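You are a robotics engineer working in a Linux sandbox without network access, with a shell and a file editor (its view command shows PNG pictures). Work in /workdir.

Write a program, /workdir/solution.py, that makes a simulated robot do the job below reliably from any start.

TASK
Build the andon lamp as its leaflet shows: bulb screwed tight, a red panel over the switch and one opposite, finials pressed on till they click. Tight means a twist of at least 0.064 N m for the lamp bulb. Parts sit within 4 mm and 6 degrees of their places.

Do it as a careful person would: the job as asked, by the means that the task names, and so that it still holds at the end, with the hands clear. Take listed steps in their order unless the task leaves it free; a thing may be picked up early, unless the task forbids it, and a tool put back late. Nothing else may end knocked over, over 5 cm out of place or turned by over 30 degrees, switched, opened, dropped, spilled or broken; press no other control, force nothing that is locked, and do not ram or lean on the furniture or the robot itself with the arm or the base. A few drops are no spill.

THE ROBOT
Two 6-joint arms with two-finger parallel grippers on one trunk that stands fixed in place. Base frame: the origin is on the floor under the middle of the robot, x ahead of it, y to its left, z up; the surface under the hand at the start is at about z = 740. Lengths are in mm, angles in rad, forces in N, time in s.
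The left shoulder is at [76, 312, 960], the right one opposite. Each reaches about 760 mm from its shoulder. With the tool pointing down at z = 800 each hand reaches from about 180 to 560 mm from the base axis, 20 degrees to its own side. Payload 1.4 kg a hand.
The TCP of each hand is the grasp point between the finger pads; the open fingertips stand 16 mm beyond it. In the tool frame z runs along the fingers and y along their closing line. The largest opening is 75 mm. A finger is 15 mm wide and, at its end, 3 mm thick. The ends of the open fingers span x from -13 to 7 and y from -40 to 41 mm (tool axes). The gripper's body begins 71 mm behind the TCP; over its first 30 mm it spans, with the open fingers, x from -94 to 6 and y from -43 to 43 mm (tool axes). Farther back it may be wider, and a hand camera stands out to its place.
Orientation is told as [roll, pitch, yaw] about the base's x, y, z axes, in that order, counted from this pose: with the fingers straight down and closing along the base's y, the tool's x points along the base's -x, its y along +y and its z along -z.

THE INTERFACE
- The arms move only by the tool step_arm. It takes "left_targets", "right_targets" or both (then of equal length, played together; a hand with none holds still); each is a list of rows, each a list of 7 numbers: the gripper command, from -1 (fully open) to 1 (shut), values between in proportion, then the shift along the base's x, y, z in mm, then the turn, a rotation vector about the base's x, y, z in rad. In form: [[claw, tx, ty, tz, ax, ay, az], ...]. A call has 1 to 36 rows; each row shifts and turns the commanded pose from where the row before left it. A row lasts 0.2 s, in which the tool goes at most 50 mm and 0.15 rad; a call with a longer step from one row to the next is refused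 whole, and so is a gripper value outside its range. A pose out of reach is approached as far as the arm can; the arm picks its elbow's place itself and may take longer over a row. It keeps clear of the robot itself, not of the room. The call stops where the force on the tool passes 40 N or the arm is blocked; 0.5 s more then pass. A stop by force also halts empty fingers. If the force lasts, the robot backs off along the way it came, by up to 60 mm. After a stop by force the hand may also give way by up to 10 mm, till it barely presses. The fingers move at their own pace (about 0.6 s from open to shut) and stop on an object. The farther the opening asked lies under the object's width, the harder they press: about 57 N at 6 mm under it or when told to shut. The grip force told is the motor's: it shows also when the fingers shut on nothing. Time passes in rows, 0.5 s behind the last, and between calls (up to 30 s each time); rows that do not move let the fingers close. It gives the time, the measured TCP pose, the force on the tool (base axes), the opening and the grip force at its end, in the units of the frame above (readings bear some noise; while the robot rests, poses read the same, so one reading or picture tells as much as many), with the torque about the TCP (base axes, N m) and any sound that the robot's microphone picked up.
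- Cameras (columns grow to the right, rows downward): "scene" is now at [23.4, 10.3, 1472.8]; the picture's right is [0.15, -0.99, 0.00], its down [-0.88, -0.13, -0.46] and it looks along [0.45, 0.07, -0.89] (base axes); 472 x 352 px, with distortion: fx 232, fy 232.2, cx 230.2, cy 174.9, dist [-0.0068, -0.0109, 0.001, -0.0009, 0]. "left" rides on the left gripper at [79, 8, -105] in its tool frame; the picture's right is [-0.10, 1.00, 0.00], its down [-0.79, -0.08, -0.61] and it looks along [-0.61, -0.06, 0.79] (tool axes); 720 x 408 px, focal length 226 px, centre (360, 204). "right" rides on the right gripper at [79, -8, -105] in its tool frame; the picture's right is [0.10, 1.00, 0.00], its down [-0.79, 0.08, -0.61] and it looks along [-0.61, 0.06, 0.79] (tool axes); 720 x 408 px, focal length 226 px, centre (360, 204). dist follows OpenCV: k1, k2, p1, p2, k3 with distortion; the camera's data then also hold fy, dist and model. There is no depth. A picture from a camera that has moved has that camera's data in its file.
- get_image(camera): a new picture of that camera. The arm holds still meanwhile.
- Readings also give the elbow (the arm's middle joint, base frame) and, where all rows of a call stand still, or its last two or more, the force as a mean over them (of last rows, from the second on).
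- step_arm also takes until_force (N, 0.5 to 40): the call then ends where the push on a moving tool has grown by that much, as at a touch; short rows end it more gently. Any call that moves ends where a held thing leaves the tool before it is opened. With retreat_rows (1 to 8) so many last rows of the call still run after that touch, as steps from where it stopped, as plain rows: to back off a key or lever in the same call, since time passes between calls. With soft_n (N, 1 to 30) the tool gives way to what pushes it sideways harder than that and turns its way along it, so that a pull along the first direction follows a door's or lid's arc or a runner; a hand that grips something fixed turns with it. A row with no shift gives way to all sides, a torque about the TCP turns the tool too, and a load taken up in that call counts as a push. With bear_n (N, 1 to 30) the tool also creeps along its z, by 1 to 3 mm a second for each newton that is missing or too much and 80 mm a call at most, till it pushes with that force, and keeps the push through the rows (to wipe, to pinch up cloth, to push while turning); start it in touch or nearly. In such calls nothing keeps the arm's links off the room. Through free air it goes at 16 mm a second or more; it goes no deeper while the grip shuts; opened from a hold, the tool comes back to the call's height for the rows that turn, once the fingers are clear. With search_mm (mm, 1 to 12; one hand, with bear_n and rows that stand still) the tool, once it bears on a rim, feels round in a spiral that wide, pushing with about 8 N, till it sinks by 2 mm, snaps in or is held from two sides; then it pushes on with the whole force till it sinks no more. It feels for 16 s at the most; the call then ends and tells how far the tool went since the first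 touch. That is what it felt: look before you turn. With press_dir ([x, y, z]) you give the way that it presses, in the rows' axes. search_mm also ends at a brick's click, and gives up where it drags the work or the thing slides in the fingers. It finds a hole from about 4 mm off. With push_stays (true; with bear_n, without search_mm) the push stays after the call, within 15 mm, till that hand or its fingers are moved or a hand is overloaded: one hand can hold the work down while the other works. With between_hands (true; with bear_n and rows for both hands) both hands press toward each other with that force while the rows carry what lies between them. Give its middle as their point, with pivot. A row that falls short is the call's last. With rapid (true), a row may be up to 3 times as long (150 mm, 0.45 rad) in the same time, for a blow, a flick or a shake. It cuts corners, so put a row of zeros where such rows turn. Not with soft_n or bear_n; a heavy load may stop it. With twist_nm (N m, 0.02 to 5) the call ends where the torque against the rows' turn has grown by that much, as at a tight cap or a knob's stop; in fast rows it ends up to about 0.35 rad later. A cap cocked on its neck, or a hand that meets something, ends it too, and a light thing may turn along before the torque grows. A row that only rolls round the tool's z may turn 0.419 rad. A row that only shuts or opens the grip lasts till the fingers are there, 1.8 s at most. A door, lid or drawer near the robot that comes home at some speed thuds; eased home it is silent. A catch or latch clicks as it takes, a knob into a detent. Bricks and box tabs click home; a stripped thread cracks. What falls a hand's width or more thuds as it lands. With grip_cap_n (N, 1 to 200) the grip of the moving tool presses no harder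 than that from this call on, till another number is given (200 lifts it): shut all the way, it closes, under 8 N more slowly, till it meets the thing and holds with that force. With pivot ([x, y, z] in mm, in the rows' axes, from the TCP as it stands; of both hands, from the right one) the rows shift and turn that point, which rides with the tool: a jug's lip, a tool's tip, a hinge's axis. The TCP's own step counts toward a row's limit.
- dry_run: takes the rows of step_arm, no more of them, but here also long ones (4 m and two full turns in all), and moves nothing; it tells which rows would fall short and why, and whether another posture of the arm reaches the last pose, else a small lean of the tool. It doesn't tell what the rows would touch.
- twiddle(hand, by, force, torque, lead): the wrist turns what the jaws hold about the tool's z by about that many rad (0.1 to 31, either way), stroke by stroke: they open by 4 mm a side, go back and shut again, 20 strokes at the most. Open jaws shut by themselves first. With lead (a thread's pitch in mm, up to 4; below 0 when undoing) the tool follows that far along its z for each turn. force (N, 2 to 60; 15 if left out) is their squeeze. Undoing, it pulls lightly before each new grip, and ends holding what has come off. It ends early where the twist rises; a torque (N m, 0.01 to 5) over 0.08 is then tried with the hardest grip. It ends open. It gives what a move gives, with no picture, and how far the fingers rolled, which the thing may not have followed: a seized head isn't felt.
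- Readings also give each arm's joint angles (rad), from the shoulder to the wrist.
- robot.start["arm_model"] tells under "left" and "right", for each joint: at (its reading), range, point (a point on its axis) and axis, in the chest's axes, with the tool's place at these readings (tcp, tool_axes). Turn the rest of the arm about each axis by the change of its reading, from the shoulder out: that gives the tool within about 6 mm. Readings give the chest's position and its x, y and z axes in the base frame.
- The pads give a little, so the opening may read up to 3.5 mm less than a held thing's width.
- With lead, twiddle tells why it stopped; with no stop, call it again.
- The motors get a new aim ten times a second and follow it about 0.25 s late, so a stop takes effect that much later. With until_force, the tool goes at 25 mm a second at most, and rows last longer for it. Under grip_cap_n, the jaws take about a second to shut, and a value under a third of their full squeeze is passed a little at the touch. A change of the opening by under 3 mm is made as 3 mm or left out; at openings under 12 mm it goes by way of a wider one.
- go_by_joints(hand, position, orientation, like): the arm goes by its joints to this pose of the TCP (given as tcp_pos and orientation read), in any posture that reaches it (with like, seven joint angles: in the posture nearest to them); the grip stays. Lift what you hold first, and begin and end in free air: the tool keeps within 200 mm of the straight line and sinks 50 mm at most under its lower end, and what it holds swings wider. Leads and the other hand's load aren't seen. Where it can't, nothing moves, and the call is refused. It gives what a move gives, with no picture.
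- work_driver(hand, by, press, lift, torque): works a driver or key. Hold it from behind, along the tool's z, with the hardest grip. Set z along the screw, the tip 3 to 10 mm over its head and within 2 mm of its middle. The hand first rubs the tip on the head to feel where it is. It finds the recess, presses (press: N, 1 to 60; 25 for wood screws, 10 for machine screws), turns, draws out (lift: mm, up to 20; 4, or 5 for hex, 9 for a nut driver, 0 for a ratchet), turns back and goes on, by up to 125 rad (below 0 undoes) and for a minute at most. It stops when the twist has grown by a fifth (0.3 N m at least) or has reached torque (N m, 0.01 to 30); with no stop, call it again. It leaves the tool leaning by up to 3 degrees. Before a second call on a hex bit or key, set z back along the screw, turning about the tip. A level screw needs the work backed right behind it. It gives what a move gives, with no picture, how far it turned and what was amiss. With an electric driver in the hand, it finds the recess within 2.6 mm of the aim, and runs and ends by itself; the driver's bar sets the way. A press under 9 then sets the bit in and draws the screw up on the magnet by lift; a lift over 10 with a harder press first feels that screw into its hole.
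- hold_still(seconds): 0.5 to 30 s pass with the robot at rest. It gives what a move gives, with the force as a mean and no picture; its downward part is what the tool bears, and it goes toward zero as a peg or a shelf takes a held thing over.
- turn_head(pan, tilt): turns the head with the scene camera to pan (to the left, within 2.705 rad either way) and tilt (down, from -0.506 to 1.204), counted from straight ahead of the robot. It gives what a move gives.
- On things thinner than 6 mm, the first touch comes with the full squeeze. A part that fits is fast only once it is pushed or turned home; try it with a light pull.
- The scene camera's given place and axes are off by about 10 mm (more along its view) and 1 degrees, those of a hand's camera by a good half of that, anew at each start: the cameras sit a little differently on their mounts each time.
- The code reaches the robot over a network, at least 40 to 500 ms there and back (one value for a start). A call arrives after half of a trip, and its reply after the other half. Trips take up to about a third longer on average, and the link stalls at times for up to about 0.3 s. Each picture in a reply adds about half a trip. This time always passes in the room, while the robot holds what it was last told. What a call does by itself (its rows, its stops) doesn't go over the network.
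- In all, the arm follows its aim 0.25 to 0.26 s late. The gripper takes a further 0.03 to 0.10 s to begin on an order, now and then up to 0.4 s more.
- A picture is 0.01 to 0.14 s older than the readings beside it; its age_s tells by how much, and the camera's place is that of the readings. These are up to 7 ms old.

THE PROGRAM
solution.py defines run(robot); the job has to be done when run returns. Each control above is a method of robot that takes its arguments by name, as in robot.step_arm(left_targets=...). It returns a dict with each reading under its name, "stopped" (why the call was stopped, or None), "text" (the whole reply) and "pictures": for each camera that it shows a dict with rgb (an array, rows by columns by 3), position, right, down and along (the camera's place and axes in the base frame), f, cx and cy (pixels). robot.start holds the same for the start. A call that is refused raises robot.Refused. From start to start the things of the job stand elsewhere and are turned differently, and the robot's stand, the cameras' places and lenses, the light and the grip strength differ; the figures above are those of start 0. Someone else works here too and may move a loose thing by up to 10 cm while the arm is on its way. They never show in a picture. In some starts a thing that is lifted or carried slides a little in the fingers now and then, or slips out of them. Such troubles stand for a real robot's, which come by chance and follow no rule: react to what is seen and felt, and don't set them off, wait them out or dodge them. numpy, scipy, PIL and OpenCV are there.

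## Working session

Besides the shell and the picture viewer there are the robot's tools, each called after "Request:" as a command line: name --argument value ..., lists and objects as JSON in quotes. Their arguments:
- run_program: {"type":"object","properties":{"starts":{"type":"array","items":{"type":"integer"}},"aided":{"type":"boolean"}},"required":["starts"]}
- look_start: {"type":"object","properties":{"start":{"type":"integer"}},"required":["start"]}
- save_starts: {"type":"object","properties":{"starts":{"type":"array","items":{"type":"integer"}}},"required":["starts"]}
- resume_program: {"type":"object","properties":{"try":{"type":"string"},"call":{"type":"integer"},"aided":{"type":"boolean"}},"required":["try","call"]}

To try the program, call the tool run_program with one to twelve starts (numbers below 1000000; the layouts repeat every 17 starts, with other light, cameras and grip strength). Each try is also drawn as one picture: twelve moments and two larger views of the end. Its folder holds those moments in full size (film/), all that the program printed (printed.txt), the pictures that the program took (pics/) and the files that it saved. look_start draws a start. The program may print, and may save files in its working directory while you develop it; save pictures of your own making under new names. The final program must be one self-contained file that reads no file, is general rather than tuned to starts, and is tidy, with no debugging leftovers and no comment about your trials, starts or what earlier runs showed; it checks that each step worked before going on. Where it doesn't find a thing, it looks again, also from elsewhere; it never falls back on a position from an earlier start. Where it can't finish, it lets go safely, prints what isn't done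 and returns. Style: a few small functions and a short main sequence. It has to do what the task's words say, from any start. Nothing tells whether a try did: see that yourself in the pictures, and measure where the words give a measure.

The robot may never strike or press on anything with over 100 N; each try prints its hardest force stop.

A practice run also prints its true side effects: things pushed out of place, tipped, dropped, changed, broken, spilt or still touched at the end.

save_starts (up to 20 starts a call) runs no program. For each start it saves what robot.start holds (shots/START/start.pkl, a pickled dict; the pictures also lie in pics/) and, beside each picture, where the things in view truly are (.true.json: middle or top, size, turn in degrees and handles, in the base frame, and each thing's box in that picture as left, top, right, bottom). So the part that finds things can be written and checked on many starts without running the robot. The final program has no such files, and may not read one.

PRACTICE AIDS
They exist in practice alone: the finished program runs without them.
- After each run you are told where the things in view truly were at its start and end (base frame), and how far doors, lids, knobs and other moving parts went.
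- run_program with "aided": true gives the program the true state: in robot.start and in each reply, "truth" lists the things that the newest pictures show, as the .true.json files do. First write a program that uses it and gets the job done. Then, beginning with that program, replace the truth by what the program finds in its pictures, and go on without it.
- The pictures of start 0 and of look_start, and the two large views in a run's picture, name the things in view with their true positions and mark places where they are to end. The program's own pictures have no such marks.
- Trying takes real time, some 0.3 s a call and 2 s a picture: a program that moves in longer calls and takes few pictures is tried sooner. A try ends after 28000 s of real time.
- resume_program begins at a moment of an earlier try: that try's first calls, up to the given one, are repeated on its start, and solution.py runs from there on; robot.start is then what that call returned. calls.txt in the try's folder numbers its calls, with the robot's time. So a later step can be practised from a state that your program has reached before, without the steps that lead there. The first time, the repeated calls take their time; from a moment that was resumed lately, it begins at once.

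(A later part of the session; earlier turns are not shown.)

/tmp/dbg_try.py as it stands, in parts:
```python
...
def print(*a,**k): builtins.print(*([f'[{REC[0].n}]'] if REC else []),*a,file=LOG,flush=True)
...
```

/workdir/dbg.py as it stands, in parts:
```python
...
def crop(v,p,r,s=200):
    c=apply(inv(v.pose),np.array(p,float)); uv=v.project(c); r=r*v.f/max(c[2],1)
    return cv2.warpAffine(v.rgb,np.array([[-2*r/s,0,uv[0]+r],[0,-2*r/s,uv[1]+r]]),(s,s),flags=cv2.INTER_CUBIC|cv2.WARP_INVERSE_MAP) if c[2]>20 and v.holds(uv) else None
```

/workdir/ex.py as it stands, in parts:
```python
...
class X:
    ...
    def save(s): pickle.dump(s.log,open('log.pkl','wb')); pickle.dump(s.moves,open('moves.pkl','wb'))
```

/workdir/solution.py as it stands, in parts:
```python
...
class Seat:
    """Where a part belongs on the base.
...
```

```bash
cd /workdir && sleep 20; tail -n 8 /tmp/toy9.out; echo; tail -n 8 /tmp/toy15.out; pgrep -af toy.py
```

```text
   TOY seated cream panel [0.3  0.1  0.11]
   TOY seated plain rail [-0.01 -0.05 -1.97]
   TOY put down plain rail [-135.04 -274.14    5.52] fell 7
   TOY seated plain rail [-0.13  0.01 -1.92]
   TOY seated lipped rail [-0.09 -0.   -1.92]
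   TOY seated lipped rail [ 0.01  0.01 -2.  ]
   TOY seated finial [-0.05 -0.22 -2.95]
   TOY seated finial [-0.04 -0.01 -0.03]

   TOY seated finial [-0.03 -0.01 -0.03]
   TOY seated finial [-0.21  0.12 -2.93]
   TOY seated finial [-0.05 -0.01 -0.03]
   TOY seated finial [-0.2   0.02 -3.16]
   TOY seated finial [-0.04  0.   -0.03]
   TOY seated finial [ 0.08 -0.16 -3.04]
   TOY seated finial [-0.03  0.   -0.03]
TOY END 19 of 19 t=1517
4576 timeout 570 python -u toy.py 9
```

```bash
cd /workdir; pgrep -af toy.py; tail -n 4 /tmp/toy9.out; cmp solution.py /tmp/final_a.py && echo same; grep -c "#dbg" solution.py; grep -n "^import\|^from\|open(" solution.py
```

```text
   TOY seated finial [ 0.04 -0.   -0.03]
   TOY seated finial [-0.02  0.2  -3.06]
   TOY seated finial [-0.1  -0.   -0.03]
TOY END 18 of 19 t=1695
same
0
7:import contextlib
8:import functools
9:import itertools
10:import re
12:import cv2
13:import numpy as np
14:from scipy.linalg import block_diag
15:from scipy.sparse.csgraph import dijkstra
16:from scipy.spatial import ConvexHull
17:from scipy.spatial.transform import Rotation
```

```bash
cd /workdir && cat /tmp/toy9.out | cut -c1-160 | tail -n 60; grep -n "TOY END" -B12 toy.py | cut -c1-220
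```

```text
   TOY put down finial [-157.44  321.02    9.12] fell -2
   TOY put down finial [ 78.45 287.84   9.12] fell -2
   TOY seated battery [-0.07  0.09  6.01]
   TOY seated holder [-0.12  0.03 -4.  ]
   TOY put down bulb [-127.8  -351.9    16.16] fell -2
   TOY seated bulb [-0.3   0.19 -4.01]
   TOY seated bulb [0.01 0.   0.01]
   TOY seated bulb [ 0.03 -0.02 -1.86]
   TOY seated bulb [ 0.04 -0.02 -2.76]
   TOY seated bulb [ 0.04 -0.02 -3.61]
   TOY seated bulb [ 0.04 -0.01 -4.47]
   TOY seated bulb [ 0.03  0.01 -5.34]
   TOY seated bulb [ 0.03 -0.   -6.22]
   TOY seated bulb [ 0.04 -0.01 -7.1 ]
   TOY seated bulb [-0.01  0.01 -7.86]
   TOY seated bulb [-0.  0. -7.]
   TOY seated post [ 0.02  0.2  -3.92]
   TOY seated post [-0.31  0.12 -4.01]
   TOY seated post [-0.13 -0.18 -4.04]
   TOY seated post [ 0.01 -0.14 -3.97]
Setback in the step to put in a red panel: the red panel does not go in.
Setback in the step to put in a red panel: the red panel does not go in.
   TOY put down red panel [11.81  3.02 62.  ] fell 55
Setback in the step to put in a red panel: the red panel does not go in.
Setback in the step to put in a red panel: the red panel does not go in.
   TOY seated red panel [-0.03 -0.21  0.15]
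Setback in the step to put in a cream panel: the cream panel does not go in.
Setback in the step to put in a cream panel: the cream panel does not go in.
   TOY seated cream panel [ 0.25 -0.03 -0.02]
Setback in the step to put in a cream panel: the cream panel does not go in.
Setback in the step to put in a cream panel: the cream panel does not go in.
   TOY seated cream panel [0.3  0.1  0.11]
   TOY seated plain rail [-0.01 -0.05 -1.97]
   TOY put down plain rail [-135.04 -274.14    5.52] fell 7
   TOY seated plain rail [-0.13  0.01 -1.92]
   TOY seated lipped rail [-0.09 -0.   -1.92]
   TOY seated lipped rail [ 0.01  0.01 -2.  ]
   TOY seated finial [-0.05 -0.22 -2.95]
   TOY seated finial [-0.04 -0.01 -0.03]
   TOY seated finial [ 0.02 -0.01 -2.84]
   TOY seated finial [-0.   -0.   -0.03]
   TOY seated finial [ 0.02 -0.05 -2.91]
   TOY seated finial [ 0.04 -0.   -0.03]
   TOY seated finial [-0.02  0.2  -3.06]
   TOY seated finial [-0.1  -0.   -0.03]
TOY END 18 of 19 t=1695
70-                            if m.sum()>3: a.held=t; t.pose=pose(-Y*(y[m].max()+y[m].min())/2)@inv(a.tool)@t.pose; w=np.ptp(y[m])-1; s.picks+=1; s.since=0; break
71-                a.width=w
72-            if not a.held: worst=min(worst,arm_clearance(a,a.q[None],s.b.obstacles(),a.width+2)[0]) if len(rows)<8 or r is rows[-1] else worst
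73-        if worst<-2.5: print('   TOY hand overlaps by %.1f'%worst)
74-        if a.held:
75-            s.since+=1
76-            if s.picks==s.opt.get('drop') and s.since==3: t=a.held; t.pose=pose([-120,-60*a.side,50])@pose(turn=[0,0,1]); a.held=None; a.width=0; s.rest(t); return s.reply('the thing left the tool')
77-            if a.held.kind=='finial' and getattr(a.held,'sat',0) and s.since==4: return {**s.reply(),'heard':'snap'}
78-        return s.reply()
79-if __name__=='__main__':
80-    n=int(sys.argv[1]); r=Toy(n,{a.split('=')[0]:int(a.split('=')[1]) for a in sys.argv[2:]}); d=f'/tmp/toy{n}'; os.makedirs(d,exist_ok=True); os.chdir(d)
81-    G=runpy.run_path(os.environ.get('PROG','/workdir/solution.py')); G['STIFFNESS'][:]*=1e6; G['run'](r)
82:    print('TOY END',sum(any(t.kind==s.kind and norm((t.pose-r.b.base.pose@s.local)[:3,3])<8 for t in r.b.things) for s in r.seats),'of 19','t=%.0f'%r.t)
```

```bash
cd /workdir && sed -n 1,69p toy.py | cut -c1-260 | grep -n "seated\|put down\|def rest" 
```

```text
41:    def rest(s,t):
46:                if norm(g[:2])<3 and norm(g[3:])<.2 and g[2]<seat.entry: t.pose=raised(G,-7*(t.kind=='bulb')*min(s.turned/19,1)); t.sat=1; print('   TOY seated',t.kind,g[:3]); return
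51:        h=t.pose[2,3]; T[:3,3]=t.pose[:3,3]; t.pose=raised(T,ground(T[:3,3])-apply(T,t.shape.points)[:,2].min()); print('   TOY put down',t.kind,t.pose[:3,3],'fell %.0f'%(h-t.pose[2,3]))
```

```bash
cd /workdir && rm -rf src_c15 && cp -r src src_c15 && cp solution.py final_c15.py
```

```text
(no output)
```

Request:
run_program --starts '[121,122,123,124,125,126,127,128,129,130,131,132]' --aided false

```text
start 121: the program ran to its end; ended at 1755 s after 499 calls; force stops 0; side effects: an panel3 is still touched; picture: runs/035_start121/film.png
truly, at the start (base frame, mm): battery pack middle [664.0, 88.0, 748.0], turned 89.0 degrees; bulb holder middle [639.0, -173.0, 762.0], turned 140.0 degrees; lamp post middle [565.0, -120.0, 839.0], turned -90.0 degrees; red lamp panel middle [333.0, 220.0, 813.0], turned -90.0 degrees; plain rail middle [440.0, 325.0, 756.0], turned 0.0 degrees; lamp post middle [565.0, -180.0, 839.0], turned -90.0 degrees; cream lamp panel middle [403.0, 220.0, 813.0], turned -90.0 degrees; plain rail middle [525.0, 507.0, 754.0], turned -157.0 degrees; lamp post middle [565.0, -240.0, 839.0], turned -90.0 degrees; red lamp panel middle [473.0, 220.0, 813.0], turned -90.0 degrees; lipped rail middle [531.0, 416.0, 762.0], turned -6.0 degrees; lamp post middle [565.0, -300.0, 839.0], turned -90.0 degrees; cream lamp panel middle [543.0, 220.0, 813.0], turned -90.0 degrees; lipped rail middle [351.0, 484.0, 762.0], turned -129.0 degrees; lamp bulb middle [497.0, -407.0, 764.0], turned -71.0 degrees; brass finial middle [520.0, -86.0, 760.0], turned 150.0 degrees
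truly, at the end (base frame, mm): bulb holder middle [455.0, 47.0, 796.0], turned 177.0 degrees; lamp post middle [513.0, 98.0, 855.0], turned -93.0 degrees; red lamp panel middle [510.0, 44.0, 849.0], turned -93.0 degrees; plain rail middle [440.0, 325.0, 756.0], turned 0.0 degrees; lamp post middle [397.0, -5.0, 855.0], turned -93.0 degrees; cream lamp panel middle [405.0, 220.0, 813.0], turned -90.0 degrees; plain rail middle [525.0, 509.0, 754.0], turned -158.0 degrees; lamp post middle [507.0, -11.0, 855.0], turned -93.0 degrees; red lamp panel middle [403.0, -2.0, 1021.0], turned -120.0 degrees; lipped rail middle [531.0, 416.0, 762.0], turned -6.0 degrees; lamp post middle [404.0, 105.0, 855.0], turned -3.0 degrees; cream lamp panel middle [545.0, 220.0, 813.0], turned -90.0 degrees; lipped rail middle [351.0, 484.0, 762.0], turned -129.0 degrees; lamp bulb middle [455.0, 47.0, 822.0], turned -162.0 degrees; brass finial middle [520.0, -86.0, 760.0], turned 150.0 degrees; brass finial middle [404.0, 401.0, 760.0], turned -156.0 degrees
Setback in the step to screw in a bulb: the left arm was stopped: it fell short.
Setback in the step to put in a red panel: the red panel does not go in.
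Setback in the step to put in a red panel: the red panel does not go in.
Setback in the step to put in a red panel: the red panel does not go in.
Setback in the step to put in a red panel: the red panel does not go in.
Setback in the step to put in a red panel: the red panel does not go in.
Setback in the step to put in a red panel: no hand finds a way to do it.
Setback in the step to put in a red panel: no hand finds a way to do it.
Setback in the step to put in a red panel: no hand finds a way to do it.
Setback in the step to put in a red panel: no hand finds a way to do it.
Setback in the step to put in a red panel: no hand finds a way to do it.
Setback in the step to put in a red panel: no hand finds a way to do it.
Setback in the step to put in a red panel: no hand finds a way to do it.
Setback in the step to put in a red panel: no hand finds a way to do it.
Setback in the step to put in a red panel: no hand finds a way to do it.
Setback in the step to put in a red panel: no hand finds a way to do it.
Setback in the step to put in a red panel: no hand finds a way to do it.
Setback in the step to put in a red panel: no hand finds a way to do it.
Setback in the step to put in a red panel: no hand finds a way to do it.
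Setback in the step to put in a red panel: no hand finds a way to do it.
Setback in the step to put in a red panel: no hand finds a way to do it.
Could not put in a red panel: no hand finds a way to do it.
Not done: put in a red panel, put in a cream panel, put in a cream panel, put in a plain rail, put in a plain rail, put in a lipped rail, put in a lipped rail, press on a finial, press on a finial, press on a finial, press on a finial
Setback in the step to draw the hands clear: out of the left arm's reach.
Setback in the step to draw the hands clear: out of the left arm's reach.
Setback in the step to draw the hands clear: out of the left arm's reach.
Setback in the step to draw the hands clear: out of the left arm's reach.
Setback in the step to draw the hands clear: out of the left arm's reach.
Setback in the step to draw the hands clear: out of the left arm's reach.
Could not draw the hands clear: out of the left arm's reach.

start 122: the program ran to its end; ended at 2626 s after 709 calls; force stops 0; side effects: none; picture: runs/035_start122/film.png
truly, at the start (base frame, mm): battery pack middle [447.0, -214.0, 759.0], turned -60.0 degrees; bulb holder middle [302.0, -190.0, 766.0], turned -138.0 degrees; lamp post middle [565.0, -120.0, 839.0], turned -90.0 degrees; red lamp panel middle [333.0, 220.0, 813.0], turned -90.0 degrees; plain rail middle [440.0, 325.0, 756.0], turned 0.0 degrees; lamp post middle [565.0, -180.0, 839.0], turned -90.0 degrees; cream lamp panel middle [403.0, 220.0, 813.0], turned -90.0 degrees; plain rail middle [440.0, 370.0, 756.0], turned 0.0 degrees; lamp post middle [565.0, -240.0, 839.0], turned -90.0 degrees; red lamp panel middle [473.0, 220.0, 813.0], turned -90.0 degrees; lipped rail middle [524.0,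 406.0, 762.0], turned 177.0 degrees; lamp post middle [565.0, -300.0, 839.0], turned -90.0 degrees; cream lamp panel middle [543.0, 220.0, 813.0], turned -90.0 degrees; lipped rail middle [453.0, 555.0, 751.0], turned 31.0 degrees; lamp bulb middle [308.0, -310.0, 767.0], turned 23.0 degrees; brass finial middle [374.0, 33.0, 760.0], turned 110.0 degrees
truly, at the end (base frame, mm): bulb holder middle [451.0, 51.0, 796.0], turned 2.0 degrees; lamp post middle [565.0, -120.0, 839.0], turned -90.0 degrees; red lamp panel middle [333.0, 220.0, 813.0], turned -90.0 degrees; plain rail middle [440.0, 325.0, 756.0], turned 0.0 degrees; lamp post middle [565.0, -180.0, 839.0], turned -90.0 degrees; cream lamp panel middle [403.0, 220.0, 813.0], turned -90.0 degrees; plain rail middle [440.0, 370.0, 756.0], turned 0.0 degrees; lamp post middle [565.0, -240.0, 839.0], turned -90.0 degrees; red lamp panel middle [473.0, 220.0, 813.0], turned -90.0 degrees; lipped rail middle [524.0, 406.0, 762.0], turned 177.0 degrees; lamp post middle [565.0, -300.0, 839.0], turned -90.0 degrees; cream lamp panel middle [543.0, 220.0, 813.0], turned -90.0 degrees; lipped rail middle [453.0, 555.0, 751.0], turned 31.0 degrees; lamp bulb middle [451.0, 51.0, 830.0], turned 143.0 degrees; brass finial middle [373.0, 425.0, 760.0], turned 164.0 degrees; brass finial middle [510.0, -89.0, 760.0], turned -170.0 degrees
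Setback in the step to screw in a bulb: the bulb is not where it was.
Setback in the step to screw in a bulb: the right arm was stopped: stopped in row 5 (right hand): the held thing left the tool; the commanded pose is now the measured one.
Setback in the step to screw in a bulb: the bulb does not sit in its seat.
Setback in the step to screw in a bulb: no bulb is in sight.
Setback in the step to screw in a bulb: no bulb is in sight.
Setback in the step to screw in a bulb: no bulb is in sight.
Setback in the step to screw in a bulb: no bulb is in sight.
Setback in the step to screw in a bulb: no bulb is in sight.
Setback in the step to screw in a bulb: no bulb is in sight.
Setback in the step to screw in a bulb: the right arm was stopped: it fell short.
Setback in the step to screw in a bulb: no bulb is in sight.
Setback in the step to screw in a bulb: no bulb is in sight.
Setback in the step to screw in a bulb: no bulb is in sight.
Setback in the step to screw in a bulb: no bulb is in sight.
Setback in the step to screw in a bulb: no bulb is in sight.
Setback in the step to screw in a bulb: no bulb is in sight.
Setback in the step to screw in a bulb: no bulb is in sight.
Setback in the step to screw in a bulb: the left arm was stopped: it fell short.
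Setback in the step to screw in a bulb: the left arm was stopped: it fell short.
Setback in the step to screw in a bulb: no bulb is in sight.
Could not screw in a bulb: no bulb is in sight.
Not done: screw in a bulb, put in a post, put in a post, put in a post, put in a post, put in a red panel, put in a red panel, put in a cream panel, put in a cream panel, put in a plain rail, put in a plain rail, put in a lipped rail, put in a lipped rail, press on a finial, press on a finial, press on a finial, press on a finial

start 123: the program ran to its end; ended at 2173 s after 626 calls; force stops 0; side effects: none; picture: runs/035_start123/film.png
truly, at the start (base frame, mm): battery pack middle [310.0, 202.0, 759.0], turned -76.0 degrees; bulb holder middle [264.0, 124.0, 766.0], turned -44.0 degrees; lamp post middle [515.0, -20.0, 839.0], turned -90.0 degrees; red lamp panel middle [283.0, 320.0, 813.0], turned -90.0 degrees; plain rail middle [257.0, 499.0, 756.0], turned 81.0 degrees; lamp post middle [515.0, -80.0, 839.0], turned -90.0 degrees; cream lamp panel middle [353.0, 320.0, 813.0], turned -90.0 degrees; plain rail middle [390.0, 470.0, 756.0], turned 0.0 degrees; lamp post middle [515.0, -140.0, 839.0], turned -90.0 degrees; red lamp panel middle [423.0, 320.0, 813.0], turned -90.0 degrees; lipped rail middle [390.0, 515.0, 762.0], turned 0.0 degrees; lamp post middle [515.0, -200.0, 839.0], turned -90.0 degrees; cream lamp panel middle [493.0, 320.0, 813.0], turned -90.0 degrees; lipped rail middle [422.0, 626.0, 749.0], turned 17.0 degrees; lamp bulb middle [276.0, -138.0, 767.0], turned -79.0 degrees; brass finial middle [565.0, -54.0, 760.0], turned -29.0 degrees
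truly, at the end (base frame, mm): bulb holder middle [440.0, 149.0, 796.0], turned -90.0 degrees; lamp post middle [495.0, 204.0, 855.0], turned -90.0 degrees; red lamp panel middle [494.0, 149.0, 849.0], turned 89.0 degrees; plain rail middle [439.0, 95.0, 918.0], turned -1.0 degrees; lamp post middle [384.0, 96.0, 855.0], turned -1.0 degrees; cream lamp panel middle [440.0, 205.0, 849.0], turned 0.0 degrees; plain rail middle [440.0, 204.0, 917.0], turned -1.0 degrees; lamp post middle [385.0, 205.0, 855.0], turned -91.0 degrees; red lamp panel middle [385.0, 151.0, 849.0], turned -91.0 degrees; lipped rail middle [494.0, 149.0, 923.0], turned -91.0 degrees; lamp post middle [494.0, 94.0, 855.0], turned 179.0 degrees; cream lamp panel middle [439.0, 95.0, 849.0], turned -1.0 degrees; lipped rail middle [384.0, 151.0, 923.0], turned 89.0 degrees; lamp bulb middle [440.0, 149.0, 822.0], turned -124.0 degrees; brass finial middle [385.0, 205.0, 944.0], turned 4.0 degrees; brass finial middle [495.0, 204.0, 944.0], turned -60.0 degrees
Setback in the step to put in a post: the post does not go in.
Setback in the step to put in a post: the post does not go in.
Setback in the step to put in a red panel: the red panel does not go in.

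start 124: the program ran to its end; ended at 2427 s after 748 calls; force stops 0; side effects: none; picture: runs/035_start124/film.png
truly, at the start (base frame, mm): battery pack middle [317.0, -303.0, 759.0], turned -76.0 degrees; bulb holder middle [226.0, -164.0, 765.0], turned 127.0 degrees; lamp post middle [515.0, -220.0, 839.0], turned -90.0 degrees; red lamp panel middle [283.0, 120.0, 813.0], turned -90.0 degrees; plain rail middle [390.0, 225.0, 756.0], turned 0.0 degrees; lamp post middle [515.0, -280.0, 839.0], turned -90.0 degrees; cream lamp panel middle [353.0, 120.0, 813.0], turned -90.0 degrees; plain rail middle [449.0, 479.0, 745.0], turned -147.0 degrees; lamp post middle [515.0, -340.0, 839.0], turned -90.0 degrees; red lamp panel middle [423.0, 120.0, 813.0], turned -90.0 degrees; lipped rail middle [352.0, 323.0, 762.0], turned 67.0 degrees; lamp post middle [515.0, -400.0, 839.0], turned -90.0 degrees; cream lamp panel middle [493.0, 120.0, 813.0], turned -90.0 degrees; lipped rail middle [521.0, 296.0, 762.0], turned -69.0 degrees; lamp bulb middle [554.0, -369.0, 767.0], turned -60.0 degrees; brass finial middle [218.0, -61.0, 748.0], turned -128.0 degrees
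truly, at the end (base frame, mm): lamp post middle [494.0, 5.0, 855.0], turned -90.0 degrees; red lamp panel middle [494.0, -49.0, 849.0], turned -90.0 degrees; plain rail middle [440.0, 5.0, 917.0], turned 0.0 degrees; lamp post middle [384.0, -105.0, 855.0], turned 0.0 degrees; cream lamp panel middle [440.0, 5.0, 849.0], turned 0.0 degrees; plain rail middle [439.0, -105.0, 918.0], turned -179.0 degrees; lamp post middle [384.0, 5.0, 855.0], turned -90.0 degrees; red lamp panel middle [384.0, -50.0, 849.0], turned -90.0 degrees; lipped rail middle [385.0, -51.0, 923.0], turned -90.0 degrees; lamp post middle [494.0, -105.0, 855.0], turned 90.0 degrees; cream lamp panel middle [439.0, -105.0, 849.0], turned 0.0 degrees; lipped rail middle [494.0, -50.0, 923.0], turned -90.0 degrees; brass finial middle [384.0, -105.0, 944.0], turned 80.0 degrees; brass finial middle [384.0, 5.0, 944.0], turned -90.0 degrees; brass finial middle [495.0, -105.0, 944.0], turned -39.0 degrees; brass finial middle [494.0, 5.0, 944.0], turned 120.0 degrees
Setback in the step to make room: the right arm was stopped: stopped in row 1 (right hand): the held thing left the tool; the commanded pose is now the measured one.
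Setback in the step to put in a post: the post does not go in.

start 125: the program ran to its end; ended at 2698 s after 789 calls; force stops 0; side effects: none; picture: runs/035_start125/film.png
truly, at the start (base frame, mm): battery pack middle [242.0, -128.0, 759.0], turned 178.0 degrees; bulb holder middle [379.0, -188.0, 766.0], turned -59.0 degrees; lamp post middle [515.0, -120.0, 839.0], turned -90.0 degrees; red lamp panel middle [283.0, 220.0, 813.0], turned -90.0 degrees; plain rail middle [390.0, 325.0, 756.0], turned 0.0 degrees; lamp post middle [515.0, -180.0, 839.0], turned -90.0 degrees; cream lamp panel middle [353.0, 220.0, 813.0], turned -90.0 degrees; plain rail middle [351.0, 372.0, 756.0], turned 179.0 degrees; lamp post middle [515.0, -240.0, 839.0], turned -90.0 degrees; red lamp panel middle [423.0, 220.0, 813.0], turned -90.0 degrees; lipped rail middle [499.0, 469.0, 762.0], turned 40.0 degrees; lamp post middle [515.0, -300.0, 839.0], turned -90.0 degrees; cream lamp panel middle [493.0, 220.0, 813.0], turned -90.0 degrees; lipped rail middle [332.0, 528.0, 749.0], turned -179.0 degrees; lamp bulb middle [455.0, -323.0, 767.0], turned -14.0 degrees; brass finial middle [582.0, -16.0, 748.0], turned -71.0 degrees
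truly, at the end (base frame, mm): lamp post middle [499.0, 107.0, 855.0], turned -91.0 degrees; red lamp panel middle [388.0, 54.0, 849.0], turned -91.0 degrees; plain rail middle [443.0, -2.0, 918.0], turned 0.0 degrees; lamp post middle [498.0, -3.0, 855.0], turned -91.0 degrees; cream lamp panel middle [445.0, 107.0, 849.0], turned 0.0 degrees; plain rail middle [444.0, 107.0, 917.0], turned 179.0 degrees; lamp post middle [390.0, 108.0, 855.0], turned -91.0 degrees; red lamp panel middle [499.0, 51.0, 849.0], turned -91.0 degrees; lipped rail middle [498.0, 52.0, 923.0], turned -91.0 degrees; lamp post middle [388.0, -2.0, 855.0], turned -91.0 degrees; cream lamp panel middle [443.0, -3.0, 849.0], turned -1.0 degrees; lipped rail middle [388.0, 53.0, 923.0], turned -91.0 degrees; lamp bulb middle [444.0, 52.0, 822.0], turned -141.0 degrees; brass finial middle [388.0, -2.0, 944.0], turned -25.0 degrees; brass finial middle [498.0, -3.0, 944.0], turned -122.0 degrees; brass finial middle [499.0, 107.0, 944.0], turned 160.0 degrees
Setback in the step to make room: the finial is not where it was.
Setback in the step to make room: the finial is not where it was.
Setback in the step to put in a post: the post does not go in.
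Setback in the step to put in a post: the post does not go in.
Setback in the step to put in a plain rail: the plain rail does not go in.
Setback in the step to press on a finial: the fingers do not get round the finial.

start 126: the program ran to its end; ended at 2486 s after 694 calls; force stops 0; side effects: none; picture: runs/035_start126/film.png
truly, at the start (base frame, mm): battery pack middle [331.0, -89.0, 759.0], turned -147.0 degrees; bulb holder middle [652.0, -230.0, 761.0], turned -108.0 degrees; lamp post middle [565.0, -220.0, 839.0], turned -90.0 degrees; red lamp panel middle [333.0, 120.0, 813.0], turned -90.0 degrees; plain rail middle [440.0, 225.0, 756.0], turned 0.0 degrees; lamp post middle [565.0, -280.0, 839.0], turned -90.0 degrees; cream lamp panel middle [403.0, 120.0, 813.0], turned -90.0 degrees; plain rail middle [440.0, 270.0, 756.0], turned 0.0 degrees; lamp post middle [565.0, -340.0, 839.0], turned -90.0 degrees; red lamp panel middle [473.0, 120.0, 813.0], turned -90.0 degrees; lipped rail middle [440.0, 315.0, 762.0], turned 0.0 degrees; lamp post middle [565.0, -400.0, 839.0], turned -90.0 degrees; cream lamp panel middle [543.0, 120.0, 813.0], turned -90.0 degrees; lipped rail middle [500.0, 414.0, 758.0], turned 60.0 degrees; lamp bulb middle [500.0, -461.0, 767.0], turned -99.0 degrees; brass finial middle [474.0, -204.0, 760.0], turned -28.0 degrees
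truly, at the end (base frame, mm): lamp post middle [396.0, -106.0, 855.0], turned -2.0 degrees; red lamp panel middle [508.0, -55.0, 849.0], turned -92.0 degrees; plain rail middle [451.0, -108.0, 917.0], turned -3.0 degrees; lamp post middle [510.0, 0.0, 855.0], turned -92.0 degrees; cream lamp panel middle [455.0, 3.0, 849.0], turned -2.0 degrees; plain rail middle [455.0, 2.0, 917.0], turned -2.0 degrees; lamp post middle [506.0, -110.0, 855.0], turned -92.0 degrees; red lamp panel middle [398.0, -51.0, 849.0], turned -92.0 degrees; lipped rail middle [398.0, -51.0, 923.0], turned -92.0 degrees; lamp post middle [400.0, 4.0, 855.0], turned -92.0 degrees; cream lamp panel middle [451.0, -108.0, 849.0], turned -2.0 degrees; lipped rail middle [508.0, -55.0, 923.0], turned -92.0 degrees; brass finial middle [400.0, 4.0, 944.0], turned 76.0 degrees; brass finial middle [506.0, -110.0, 944.0], turned -121.0 degrees; brass finial middle [396.0, -105.0, 944.0], turned -13.0 degrees; brass finial middle [510.0, 0.0, 944.0], turned -92.0 degrees
Setback in the step to put in a holder: no hand finds a way to do it.
Setback in the step to put in a holder: no hand finds a way to do it.
Setback in the step to put in a plain rail: the plain rail does not go in.
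Setback in the step to put in a plain rail: no hand finds a way to do it.
Setback in the step to press on a finial: the finial does not go in.

start 127: the program ran to its end; ended at 2289 s after 732 calls; force stops 0; side effects: none; picture: runs/035_start127/film.png
truly, at the start (base frame, mm): battery pack middle [310.0, 69.0, 759.0], turned 75.0 degrees; bulb holder middle [398.0, -4.0, 766.0], turned -159.0 degrees; lamp post middle [565.0, -20.0, 839.0], turned -90.0 degrees; red lamp panel middle [333.0, 320.0, 813.0], turned -90.0 degrees; plain rail middle [495.0, 425.0, 756.0], turned 175.0 degrees; lamp post middle [565.0, -80.0, 839.0], turned -90.0 degrees; cream lamp panel middle [403.0, 320.0, 813.0], turned -90.0 degrees; plain rail middle [407.0, 476.0, 756.0], turned -8.0 degrees; lamp post middle [565.0, -140.0, 839.0], turned -90.0 degrees; red lamp panel middle [473.0, 320.0, 813.0], turned -90.0 degrees; lipped rail middle [485.0, 622.0, 749.0], turned -176.0 degrees; lamp post middle [565.0, -200.0, 839.0], turned -90.0 degrees; cream lamp panel middle [543.0, 320.0, 813.0], turned -90.0 degrees; lipped rail middle [440.0, 560.0, 762.0], turned 0.0 degrees; lamp bulb middle [494.0, -230.0, 767.0], turned 62.0 degrees; brass finial middle [369.0, 197.0, 760.0], turned -85.0 degrees
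truly, at the end (base frame, mm): bulb holder middle [456.0, 151.0, 796.0], turned 87.0 degrees; lamp post middle [515.0, 203.0, 855.0], turned -94.0 degrees; red lamp panel middle [511.0, 148.0, 849.0], turned -93.0 degrees; plain rail middle [453.0, 96.0, 917.0], turned 176.0 degrees; lamp post middle [507.0, 93.0, 855.0], turned -4.0 degrees; cream lamp panel middle [460.0, 206.0, 849.0], turned -4.0 degrees; plain rail middle [460.0, 206.0, 917.0], turned -4.0 degrees; lamp post middle [405.0, 209.0, 855.0], turned -4.0 degrees; red lamp panel middle [401.0, 155.0, 849.0], turned -94.0 degrees; lipped rail middle [401.0, 154.0, 923.0], turned -94.0 degrees; lamp post middle [398.0, 100.0, 855.0], turned -4.0 degrees; cream lamp panel middle [453.0, 96.0, 849.0], turned -3.0 degrees; lipped rail middle [511.0, 148.0, 923.0], turned -94.0 degrees; lamp bulb middle [456.0, 151.0, 822.0], turned -178.0 degrees; brass finial middle [515.0, 203.0, 944.0], turned 105.0 degrees; brass finial middle [405.0, 209.0, 944.0], turned 97.0 degrees
Setback in the step to press on a finial: the finial does not come into line with its seat.
Setback in the step to press on a finial: the finial does not come into line with its seat.

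start 128: the program ran to its end; ended at 3018 s after 904 calls; force stops 0; side effects: none; picture: runs/035_start128/film.png
truly, at the start (base frame, mm): battery pack middle [313.0, -56.0, 759.0], turned -167.0 degrees; bulb holder middle [391.0, -170.0, 766.0], turned -21.0 degrees; lamp post middle [565.0, -70.0, 839.0], turned -90.0 degrees; red lamp panel middle [333.0, 270.0, 813.0], turned -90.0 degrees; plain rail middle [440.0, 375.0, 756.0], turned 0.0 degrees; lamp post middle [565.0, -130.0, 839.0], turned -90.0 degrees; cream lamp panel middle [403.0, 270.0, 813.0], turned -90.0 degrees; plain rail middle [455.0, 620.0, 749.0], turned 152.0 degrees; lamp post middle [565.0, -190.0, 839.0], turned -90.0 degrees; red lamp panel middle [473.0, 270.0, 813.0], turned -90.0 degrees; lipped rail middle [440.0, 465.0, 762.0], turned 0.0 degrees; lamp post middle [565.0, -250.0, 839.0], turned -90.0 degrees; cream lamp panel middle [543.0, 270.0, 813.0], turned -90.0 degrees; lipped rail middle [440.0, 510.0, 762.0], turned 0.0 degrees; lamp bulb middle [484.0, -283.0, 767.0], turned 14.0 degrees; brass finial middle [428.0, -107.0, 760.0], turned -7.0 degrees
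truly, at the end (base frame, mm): bulb holder middle [449.0, 97.0, 796.0], turned -90.0 degrees; lamp post middle [504.0, 152.0, 855.0], turned -90.0 degrees; red lamp panel middle [503.0, 97.0, 849.0], turned -91.0 degrees; plain rail middle [449.0, 152.0, 917.0], turned -1.0 degrees; lamp post middle [503.0, 42.0, 855.0], turned -90.0 degrees; cream lamp panel middle [449.0, 152.0, 849.0], turned 0.0 degrees; plain rail middle [448.0, 42.0, 917.0], turned 180.0 degrees; lamp post middle [394.0, 153.0, 855.0], turned 0.0 degrees; red lamp panel middle [393.0, 98.0, 849.0], turned -90.0 degrees; lipped rail middle [503.0, 97.0, 923.0], turned -90.0 degrees; lamp post middle [393.0, 43.0, 855.0], turned -90.0 degrees; cream lamp panel middle [448.0, 42.0, 849.0], turned 0.0 degrees; lipped rail middle [394.0, 98.0, 923.0], turned -91.0 degrees; lamp bulb middle [449.0, 97.0, 822.0], turned 152.0 degrees; brass finial middle [504.0, 152.0, 944.0], turned -152.0 degrees; brass finial middle [503.0, 42.0, 944.0], turned -105.0 degrees
Setback in the step to put in a holder: the holder does not go in.
Setback in the step to screw in a bulb: the bulb is not where it was.
Setback in the step to put in a post: the post does not go in.
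Setback in the step to put in a post: the post does not go in.
Setback in the step to put in a red panel: the red panel does not go in.
Setback in the step to put in a cream panel: the cream panel is not where it was.
Setback in the step to put in a cream panel: the cream panel is not where it was.
Setback in the step to put in a cream panel: the cream panel is not where it was.
Setback in the step to put in a cream panel: the lamp is not where it was.
Setback in the step to put in a cream panel: the cream panel does not go in.
Setback in the step to put in a plain rail: the plain rail does not go in.
Setback in the step to put in a plain rail: the plain rail does not go in.
Setback in the step to put in a lipped rail: the lipped rail does not go in.
Setback in the step to press on a finial: the lamp is not where it was.
Setback in the step to press on a finial: the finial does not go in.
Setback in the step to press on a finial: the finial does not go in.
Setback in the step to press on a finial: the finial does not go in.
Setback in the step to press on a finial: the finial is not where it was.
Setback in the step to press on a finial: the finial is not where it was.
Setback in the step to press on a finial: the finial is not where it was.
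Setback in the step to press on a finial: the finial is not where it was.
Setback in the step to press on a finial: the finial does not go in.

start 129: the program ran to its end; ended at 2159 s after 631 calls; force stops 0; side effects: none; picture: runs/035_start129/film.png
truly, at the start (base frame, mm): battery pack middle [394.0, -32.0, 759.0], turned 107.0 degrees; bulb holder middle [498.0, -88.0, 766.0], turned 125.0 degrees; lamp post middle [565.0, -20.0, 839.0], turned -90.0 degrees; red lamp panel middle [333.0, 320.0, 813.0], turned -90.0 degrees; plain rail middle [440.0, 425.0, 756.0], turned 0.0 degrees; lamp post middle [565.0, -80.0, 839.0], turned -90.0 degrees; cream lamp panel middle [403.0, 320.0, 813.0], turned -90.0 degrees; plain rail middle [440.0, 470.0, 756.0], turned 0.0 degrees; lamp post middle [565.0, -140.0, 839.0], turned -90.0 degrees; red lamp panel middle [473.0, 320.0, 813.0], turned -90.0 degrees; lipped rail middle [440.0, 515.0, 762.0], turned 0.0 degrees; lamp post middle [565.0, -200.0, 839.0], turned -90.0 degrees; cream lamp panel middle [543.0, 320.0, 813.0], turned -90.0 degrees; lipped rail middle [447.0, 617.0, 758.0], turned -133.0 degrees; lamp bulb middle [428.0, -175.0, 767.0], turned 74.0 degrees; brass finial middle [286.0, -46.0, 760.0], turned -2.0 degrees
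truly, at the end (base frame, mm): bulb holder middle [451.0, 154.0, 796.0], turned -88.0 degrees; lamp post middle [505.0, 210.0, 855.0], turned -89.0 degrees; red lamp panel middle [506.0, 156.0, 849.0], turned -89.0 degrees; plain rail middle [452.0, 99.0, 918.0], turned 1.0 degrees; lamp post middle [508.0, 100.0, 855.0], turned -89.0 degrees; cream lamp panel middle [450.0, 209.0, 849.0], turned 2.0 degrees; plain rail middle [450.0, 208.0, 917.0], turned 1.0 degrees; lamp post middle [395.0, 208.0, 855.0], turned 1.0 degrees; red lamp panel middle [397.0, 152.0, 849.0], turned -89.0 degrees; lipped rail middle [396.0, 153.0, 923.0], turned -89.0 degrees; lamp post middle [398.0, 98.0, 855.0], turned -89.0 degrees; cream lamp panel middle [453.0, 99.0, 849.0], turned -179.0 degrees; lipped rail middle [507.0, 155.0, 923.0], turned 91.0 degrees; lamp bulb middle [451.0, 154.0, 822.0], turned -177.0 degrees; brass finial middle [505.0, 210.0, 944.0], turned 53.0 degrees; brass finial middle [398.0, 97.0, 944.0], turned 24.0 degrees
Setback in the step to put in a lipped rail: the lipped rail does not go in.

start 130: the program ran to its end; ended at 2002 s after 633 calls; force stops 0; side effects: none; picture: runs/035_start130/film.png
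truly, at the start (base frame, mm): battery pack middle [271.0, -151.0, 759.0], turned 92.0 degrees; bulb holder middle [405.0, -161.0, 766.0], turned -37.0 degrees; lamp post middle [515.0, -120.0, 839.0], turned -90.0 degrees; red lamp panel middle [283.0, 220.0, 813.0], turned -90.0 degrees; plain rail middle [390.0, 325.0, 756.0], turned 0.0 degrees; lamp post middle [515.0, -180.0, 839.0], turned -90.0 degrees; cream lamp panel middle [353.0, 220.0, 813.0], turned -90.0 degrees; plain rail middle [461.0, 563.0, 745.0], turned -18.0 degrees; lamp post middle [515.0, -240.0, 839.0], turned -90.0 degrees; red lamp panel middle [423.0, 220.0, 813.0], turned -90.0 degrees; lipped rail middle [360.0, 380.0, 762.0], turned 174.0 degrees; lamp post middle [515.0, -300.0, 839.0], turned -90.0 degrees; cream lamp panel middle [493.0, 220.0, 813.0], turned -90.0 degrees; lipped rail middle [390.0, 460.0, 762.0], turned 0.0 degrees; lamp bulb middle [459.0, -338.0, 767.0], turned 66.0 degrees; brass finial middle [263.0, 38.0, 760.0], turned -116.0 degrees
truly, at the end (base frame, mm): bulb holder middle [440.0, 50.0, 796.0], turned -179.0 degrees; lamp post middle [495.0, 105.0, 855.0], turned -90.0 degrees; red lamp panel middle [386.0, 51.0, 849.0], turned -90.0 degrees; plain rail middle [441.0, 105.0, 917.0], turned 0.0 degrees; lamp post middle [495.0, -5.0, 855.0], turned -90.0 degrees; plain rail middle [440.0, -5.0, 918.0], turned -1.0 degrees; lamp post middle [386.0, 105.0, 855.0], turned -90.0 degrees; red lamp panel middle [496.0, 50.0, 849.0], turned -90.0 degrees; lipped rail middle [386.0, 51.0, 923.0], turned 90.0 degrees; lamp post middle [385.0, -4.0, 855.0], turned -90.0 degrees; cream lamp panel middle [441.0, -5.0, 849.0], turned -1.0 degrees; lipped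 rail middle [495.0, 50.0, 923.0], turned 90.0 degrees; lamp bulb middle [440.0, 50.0, 822.0], turned 172.0 degrees; brass finial middle [495.0, 105.0, 944.0], turned 52.0 degrees; brass finial middle [386.0, 105.0, 944.0], turned -142.0 degrees; brass finial middle [385.0, -4.0, 944.0], turned -159.0 degrees
Setback in the step to put in a holder: the holder does not go in.
Setback in the step to screw in a bulb: the bulb is not where it was.
Setback in the step to put in a plain rail: no hand finds a way to do it.
Setback in the step to press on a finial: the finial does not go in.

start 131: the program ran to its end; ended at 2294 s after 745 calls; force stops 0; side effects: none; picture: runs/035_start131/film.png
truly, at the start (base frame, mm): battery pack middle [322.0, -86.0, 759.0], turned 9.0 degrees; bulb holder middle [291.0, -261.0, 766.0], turned 99.0 degrees; lamp post middle [565.0, -170.0, 839.0], turned -90.0 degrees; red lamp panel middle [333.0, 170.0, 813.0], turned -90.0 degrees; plain rail middle [440.0, 275.0, 756.0], turned 0.0 degrees; lamp post middle [565.0, -230.0, 839.0], turned -90.0 degrees; cream lamp panel middle [403.0, 170.0, 813.0], turned -90.0 degrees; plain rail middle [381.0, 322.0, 756.0], turned 5.0 degrees; lamp post middle [565.0, -290.0, 839.0], turned -90.0 degrees; red lamp panel middle [473.0, 170.0, 813.0], turned -90.0 degrees; lipped rail middle [344.0, 392.0, 762.0], turned -177.0 degrees; lamp post middle [565.0, -350.0, 839.0], turned -90.0 degrees; cream lamp panel middle [543.0, 170.0, 813.0], turned -90.0 degrees; lipped rail middle [369.0, 488.0, 754.0], turned 30.0 degrees; lamp bulb middle [423.0, -408.0, 767.0], turned -18.0 degrees; brass finial middle [362.0, 77.0, 760.0], turned 95.0 degrees
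truly, at the end (base frame, mm): lamp post middle [513.0, 54.0, 855.0], turned -90.0 degrees; red lamp panel middle [513.0, -1.0, 849.0], turned -90.0 degrees; plain rail middle [457.0, 54.0, 917.0], turned 0.0 degrees; lamp post middle [512.0, -56.0, 855.0], turned -90.0 degrees; cream lamp panel middle [458.0, 55.0, 849.0], turned 0.0 degrees; plain rail middle [458.0, -56.0, 918.0], turned 0.0 degrees; lamp post middle [402.0, 55.0, 855.0], turned 0.0 degrees; red lamp panel middle [402.0, 0.0, 849.0], turned -90.0 degrees; lipped rail middle [512.0, -1.0, 923.0], turned -90.0 degrees; lamp post middle [402.0, -56.0, 855.0], turned -90.0 degrees; cream lamp panel middle [457.0, -56.0, 849.0], turned -1.0 degrees; lipped rail middle [402.0, -1.0, 923.0], turned 90.0 degrees; brass finial middle [513.0, -56.0, 944.0], turned -10.0 degrees; brass finial middle [513.0, 54.0, 944.0], turned 46.0 degrees; brass finial middle [402.0, -56.0, 944.0], turned -110.0 degrees; brass finial middle [402.0, 55.0, 944.0], turned 49.0 degrees
Setback in the step to put in a holder: the holder does not go in.
Setback in the step to put in a post: the post does not go in.
Setback in the step to put in a post: the post does not go in.

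start 132: the program ran to its end; ended at 2177 s after 674 calls; force stops 0; side effects: none; picture: runs/035_start132/film.png
truly, at the start (base frame, mm): battery pack middle [270.0, -195.0, 759.0], turned 171.0 degrees; bulb holder middle [448.0, -220.0, 766.0], turned 100.0 degrees; lamp post middle [515.0, -120.0, 839.0], turned -90.0 degrees; red lamp panel middle [283.0, 220.0, 813.0], turned -90.0 degrees; plain rail middle [390.0, 325.0, 756.0], turned 0.0 degrees; lamp post middle [515.0, -180.0, 839.0], turned -90.0 degrees; cream lamp panel middle [353.0, 220.0, 813.0], turned -90.0 degrees; plain rail middle [316.0, 401.0, 756.0], turned -177.0 degrees; lamp post middle [515.0, -240.0, 839.0], turned -90.0 degrees; red lamp panel middle [423.0, 220.0, 813.0], turned -90.0 degrees; lipped rail middle [383.0, 533.0, 751.0], turned 31.0 degrees; lamp post middle [515.0, -300.0, 839.0], turned -90.0 degrees; cream lamp panel middle [493.0, 220.0, 813.0], turned -90.0 degrees; lipped rail middle [390.0, 460.0, 762.0], turned 0.0 degrees; lamp bulb middle [562.0, -239.0, 767.0], turned 86.0 degrees; brass finial middle [345.0, -220.0, 760.0], turned -104.0 degrees
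truly, at the end (base frame, mm): bulb holder middle [440.0, 50.0, 796.0], turned -179.0 degrees; lamp post middle [495.0, 106.0, 855.0], turned -90.0 degrees; red lamp panel middle [385.0, 51.0, 849.0], turned -90.0 degrees; plain rail middle [440.0, 106.0, 917.0], turned 0.0 degrees; lamp post middle [495.0, -5.0, 855.0], turned -90.0 degrees; cream lamp panel middle [440.0, 105.0, 849.0], turned 0.0 degrees; plain rail middle [440.0, -4.0, 917.0], turned -180.0 degrees; lamp post middle [385.0, -5.0, 855.0], turned 0.0 degrees; red lamp panel middle [495.0, 51.0, 849.0], turned -89.0 degrees; lipped rail middle [495.0, 50.0, 923.0], turned -90.0 degrees; lamp post middle [385.0, 106.0, 855.0], turned -90.0 degrees; cream lamp panel middle [441.0, -5.0, 849.0], turned 0.0 degrees; lipped rail middle [385.0, 51.0, 923.0], turned -90.0 degrees; lamp bulb middle [440.0, 50.0, 822.0], turned 173.0 degrees; brass finial middle [385.0, -5.0, 944.0], turned -135.0 degrees; brass finial middle [385.0, 106.0, 944.0], turned -115.0 degrees
Setback in the step to put in a post: the post does not go in.
Setback in the step to press on a finial: the finial does not snap on.
Setback in the step to press on a finial: the finial does not snap on.
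```

```bash
cd /workdir
ls runs/035_start121 runs/035_start121/film; ls runs/035_start121/pics | wc -l; head -5 runs/035_start121/calls.txt; python -c "
from PIL import Image
print(Image.open('/workdir/runs/035_start121/film.png').size)
import glob
for f in sorted(glob.glob('/workdir/runs/035_start121/film/*')): print(f, Image.open(f).size if f.endswith('png') else '')"
```

```text
runs/035_start121:
calls.txt
film
film.png
pics
printed.txt
solution.py

runs/035_start121/film:
00_0s.png
01_35s.png
02_89s.png
03_167s.png
04_283s.png
05_434s.png
06_543s.png
07_774s.png
08_1085s.png
09_1340s.png
10_1578s.png
11_1755s.png
230
1 3.7 s step_arm
2 3.9 s get_image
3 8.4 s step_arm
4 8.6 s get_image
5 9.7 s get_image
(1280, 1000)
/workdir/runs/035_start121/film/00_0s.png (640, 400)
/workdir/runs/035_start121/film/01_35s.png (640, 400)
/workdir/runs/035_start121/film/02_89s.png (640, 400)
/workdir/runs/035_start121/film/03_167s.png (640, 400)
/workdir/runs/035_start121/film/04_283s.png (640, 400)
/workdir/runs/035_start121/film/05_434s.png (640, 400)
/workdir/runs/035_start121/film/06_543s.png (640, 400)
/workdir/runs/035_start121/film/07_774s.png (640, 400)
/workdir/runs/035_start121/film/08_1085s.png (640, 400)
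/workdir/runs/035_start121/film/09_1340s.png (640, 400)
/workdir/runs/035_start121/film/10_1578s.png (640, 400)
/workdir/runs/035_start121/film/11_1755s.png (640, 400)
```

View /workdir/runs/035_start121/film.png

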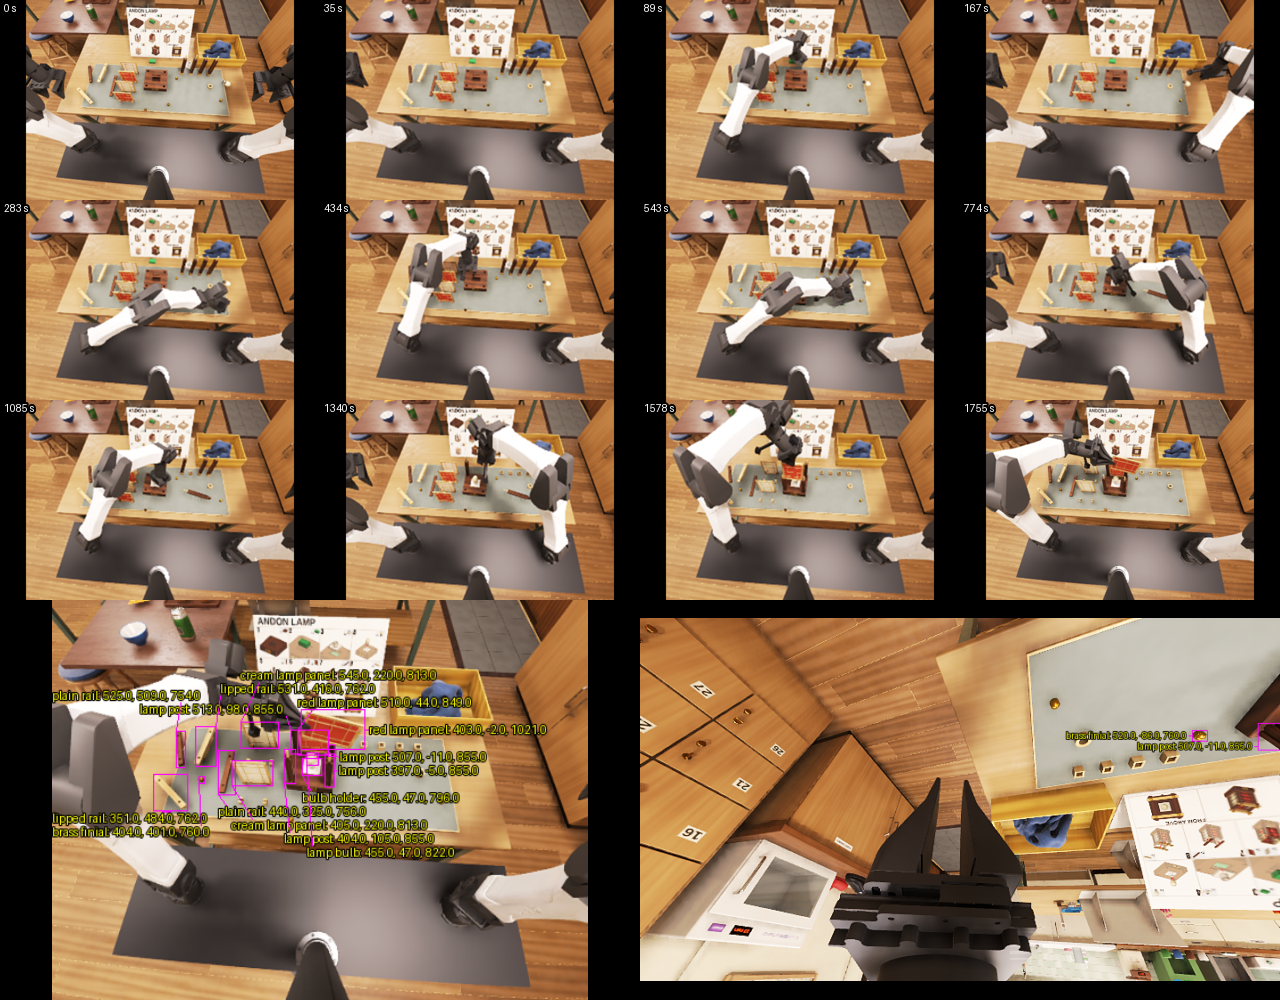

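```bash
cd /workdir && cat > ends.py <<'E'
import sys,glob
from PIL import Image,ImageDraw
run=int(sys.argv[1]); S=list(map(int,sys.argv[2:])); ims=[]
for s in S:
    d=f'runs/{run:03d}_start{s}'; im=Image.open(sorted(glob.glob(d+'/film/*.png'))[-1]).convert('RGB').crop((130,50,510,260)).resize((532,294),Image.LANCZOS)
    ImageDraw.Draw(im).text((4,4),str(s),fill='yellow'); ims.append(im)
c=3; W=Image.new('RGB',(532*c,294*((len(ims)+c-1)//c)))
for k,im in enumerate(ims): W.paste(im,(532*(k%c),294*(k//c)))
W.save('v/ends.png')
E
python ends.py 35 122 123 124 125 126 127 128 129 130 131 132
```

```text
(no output)
```

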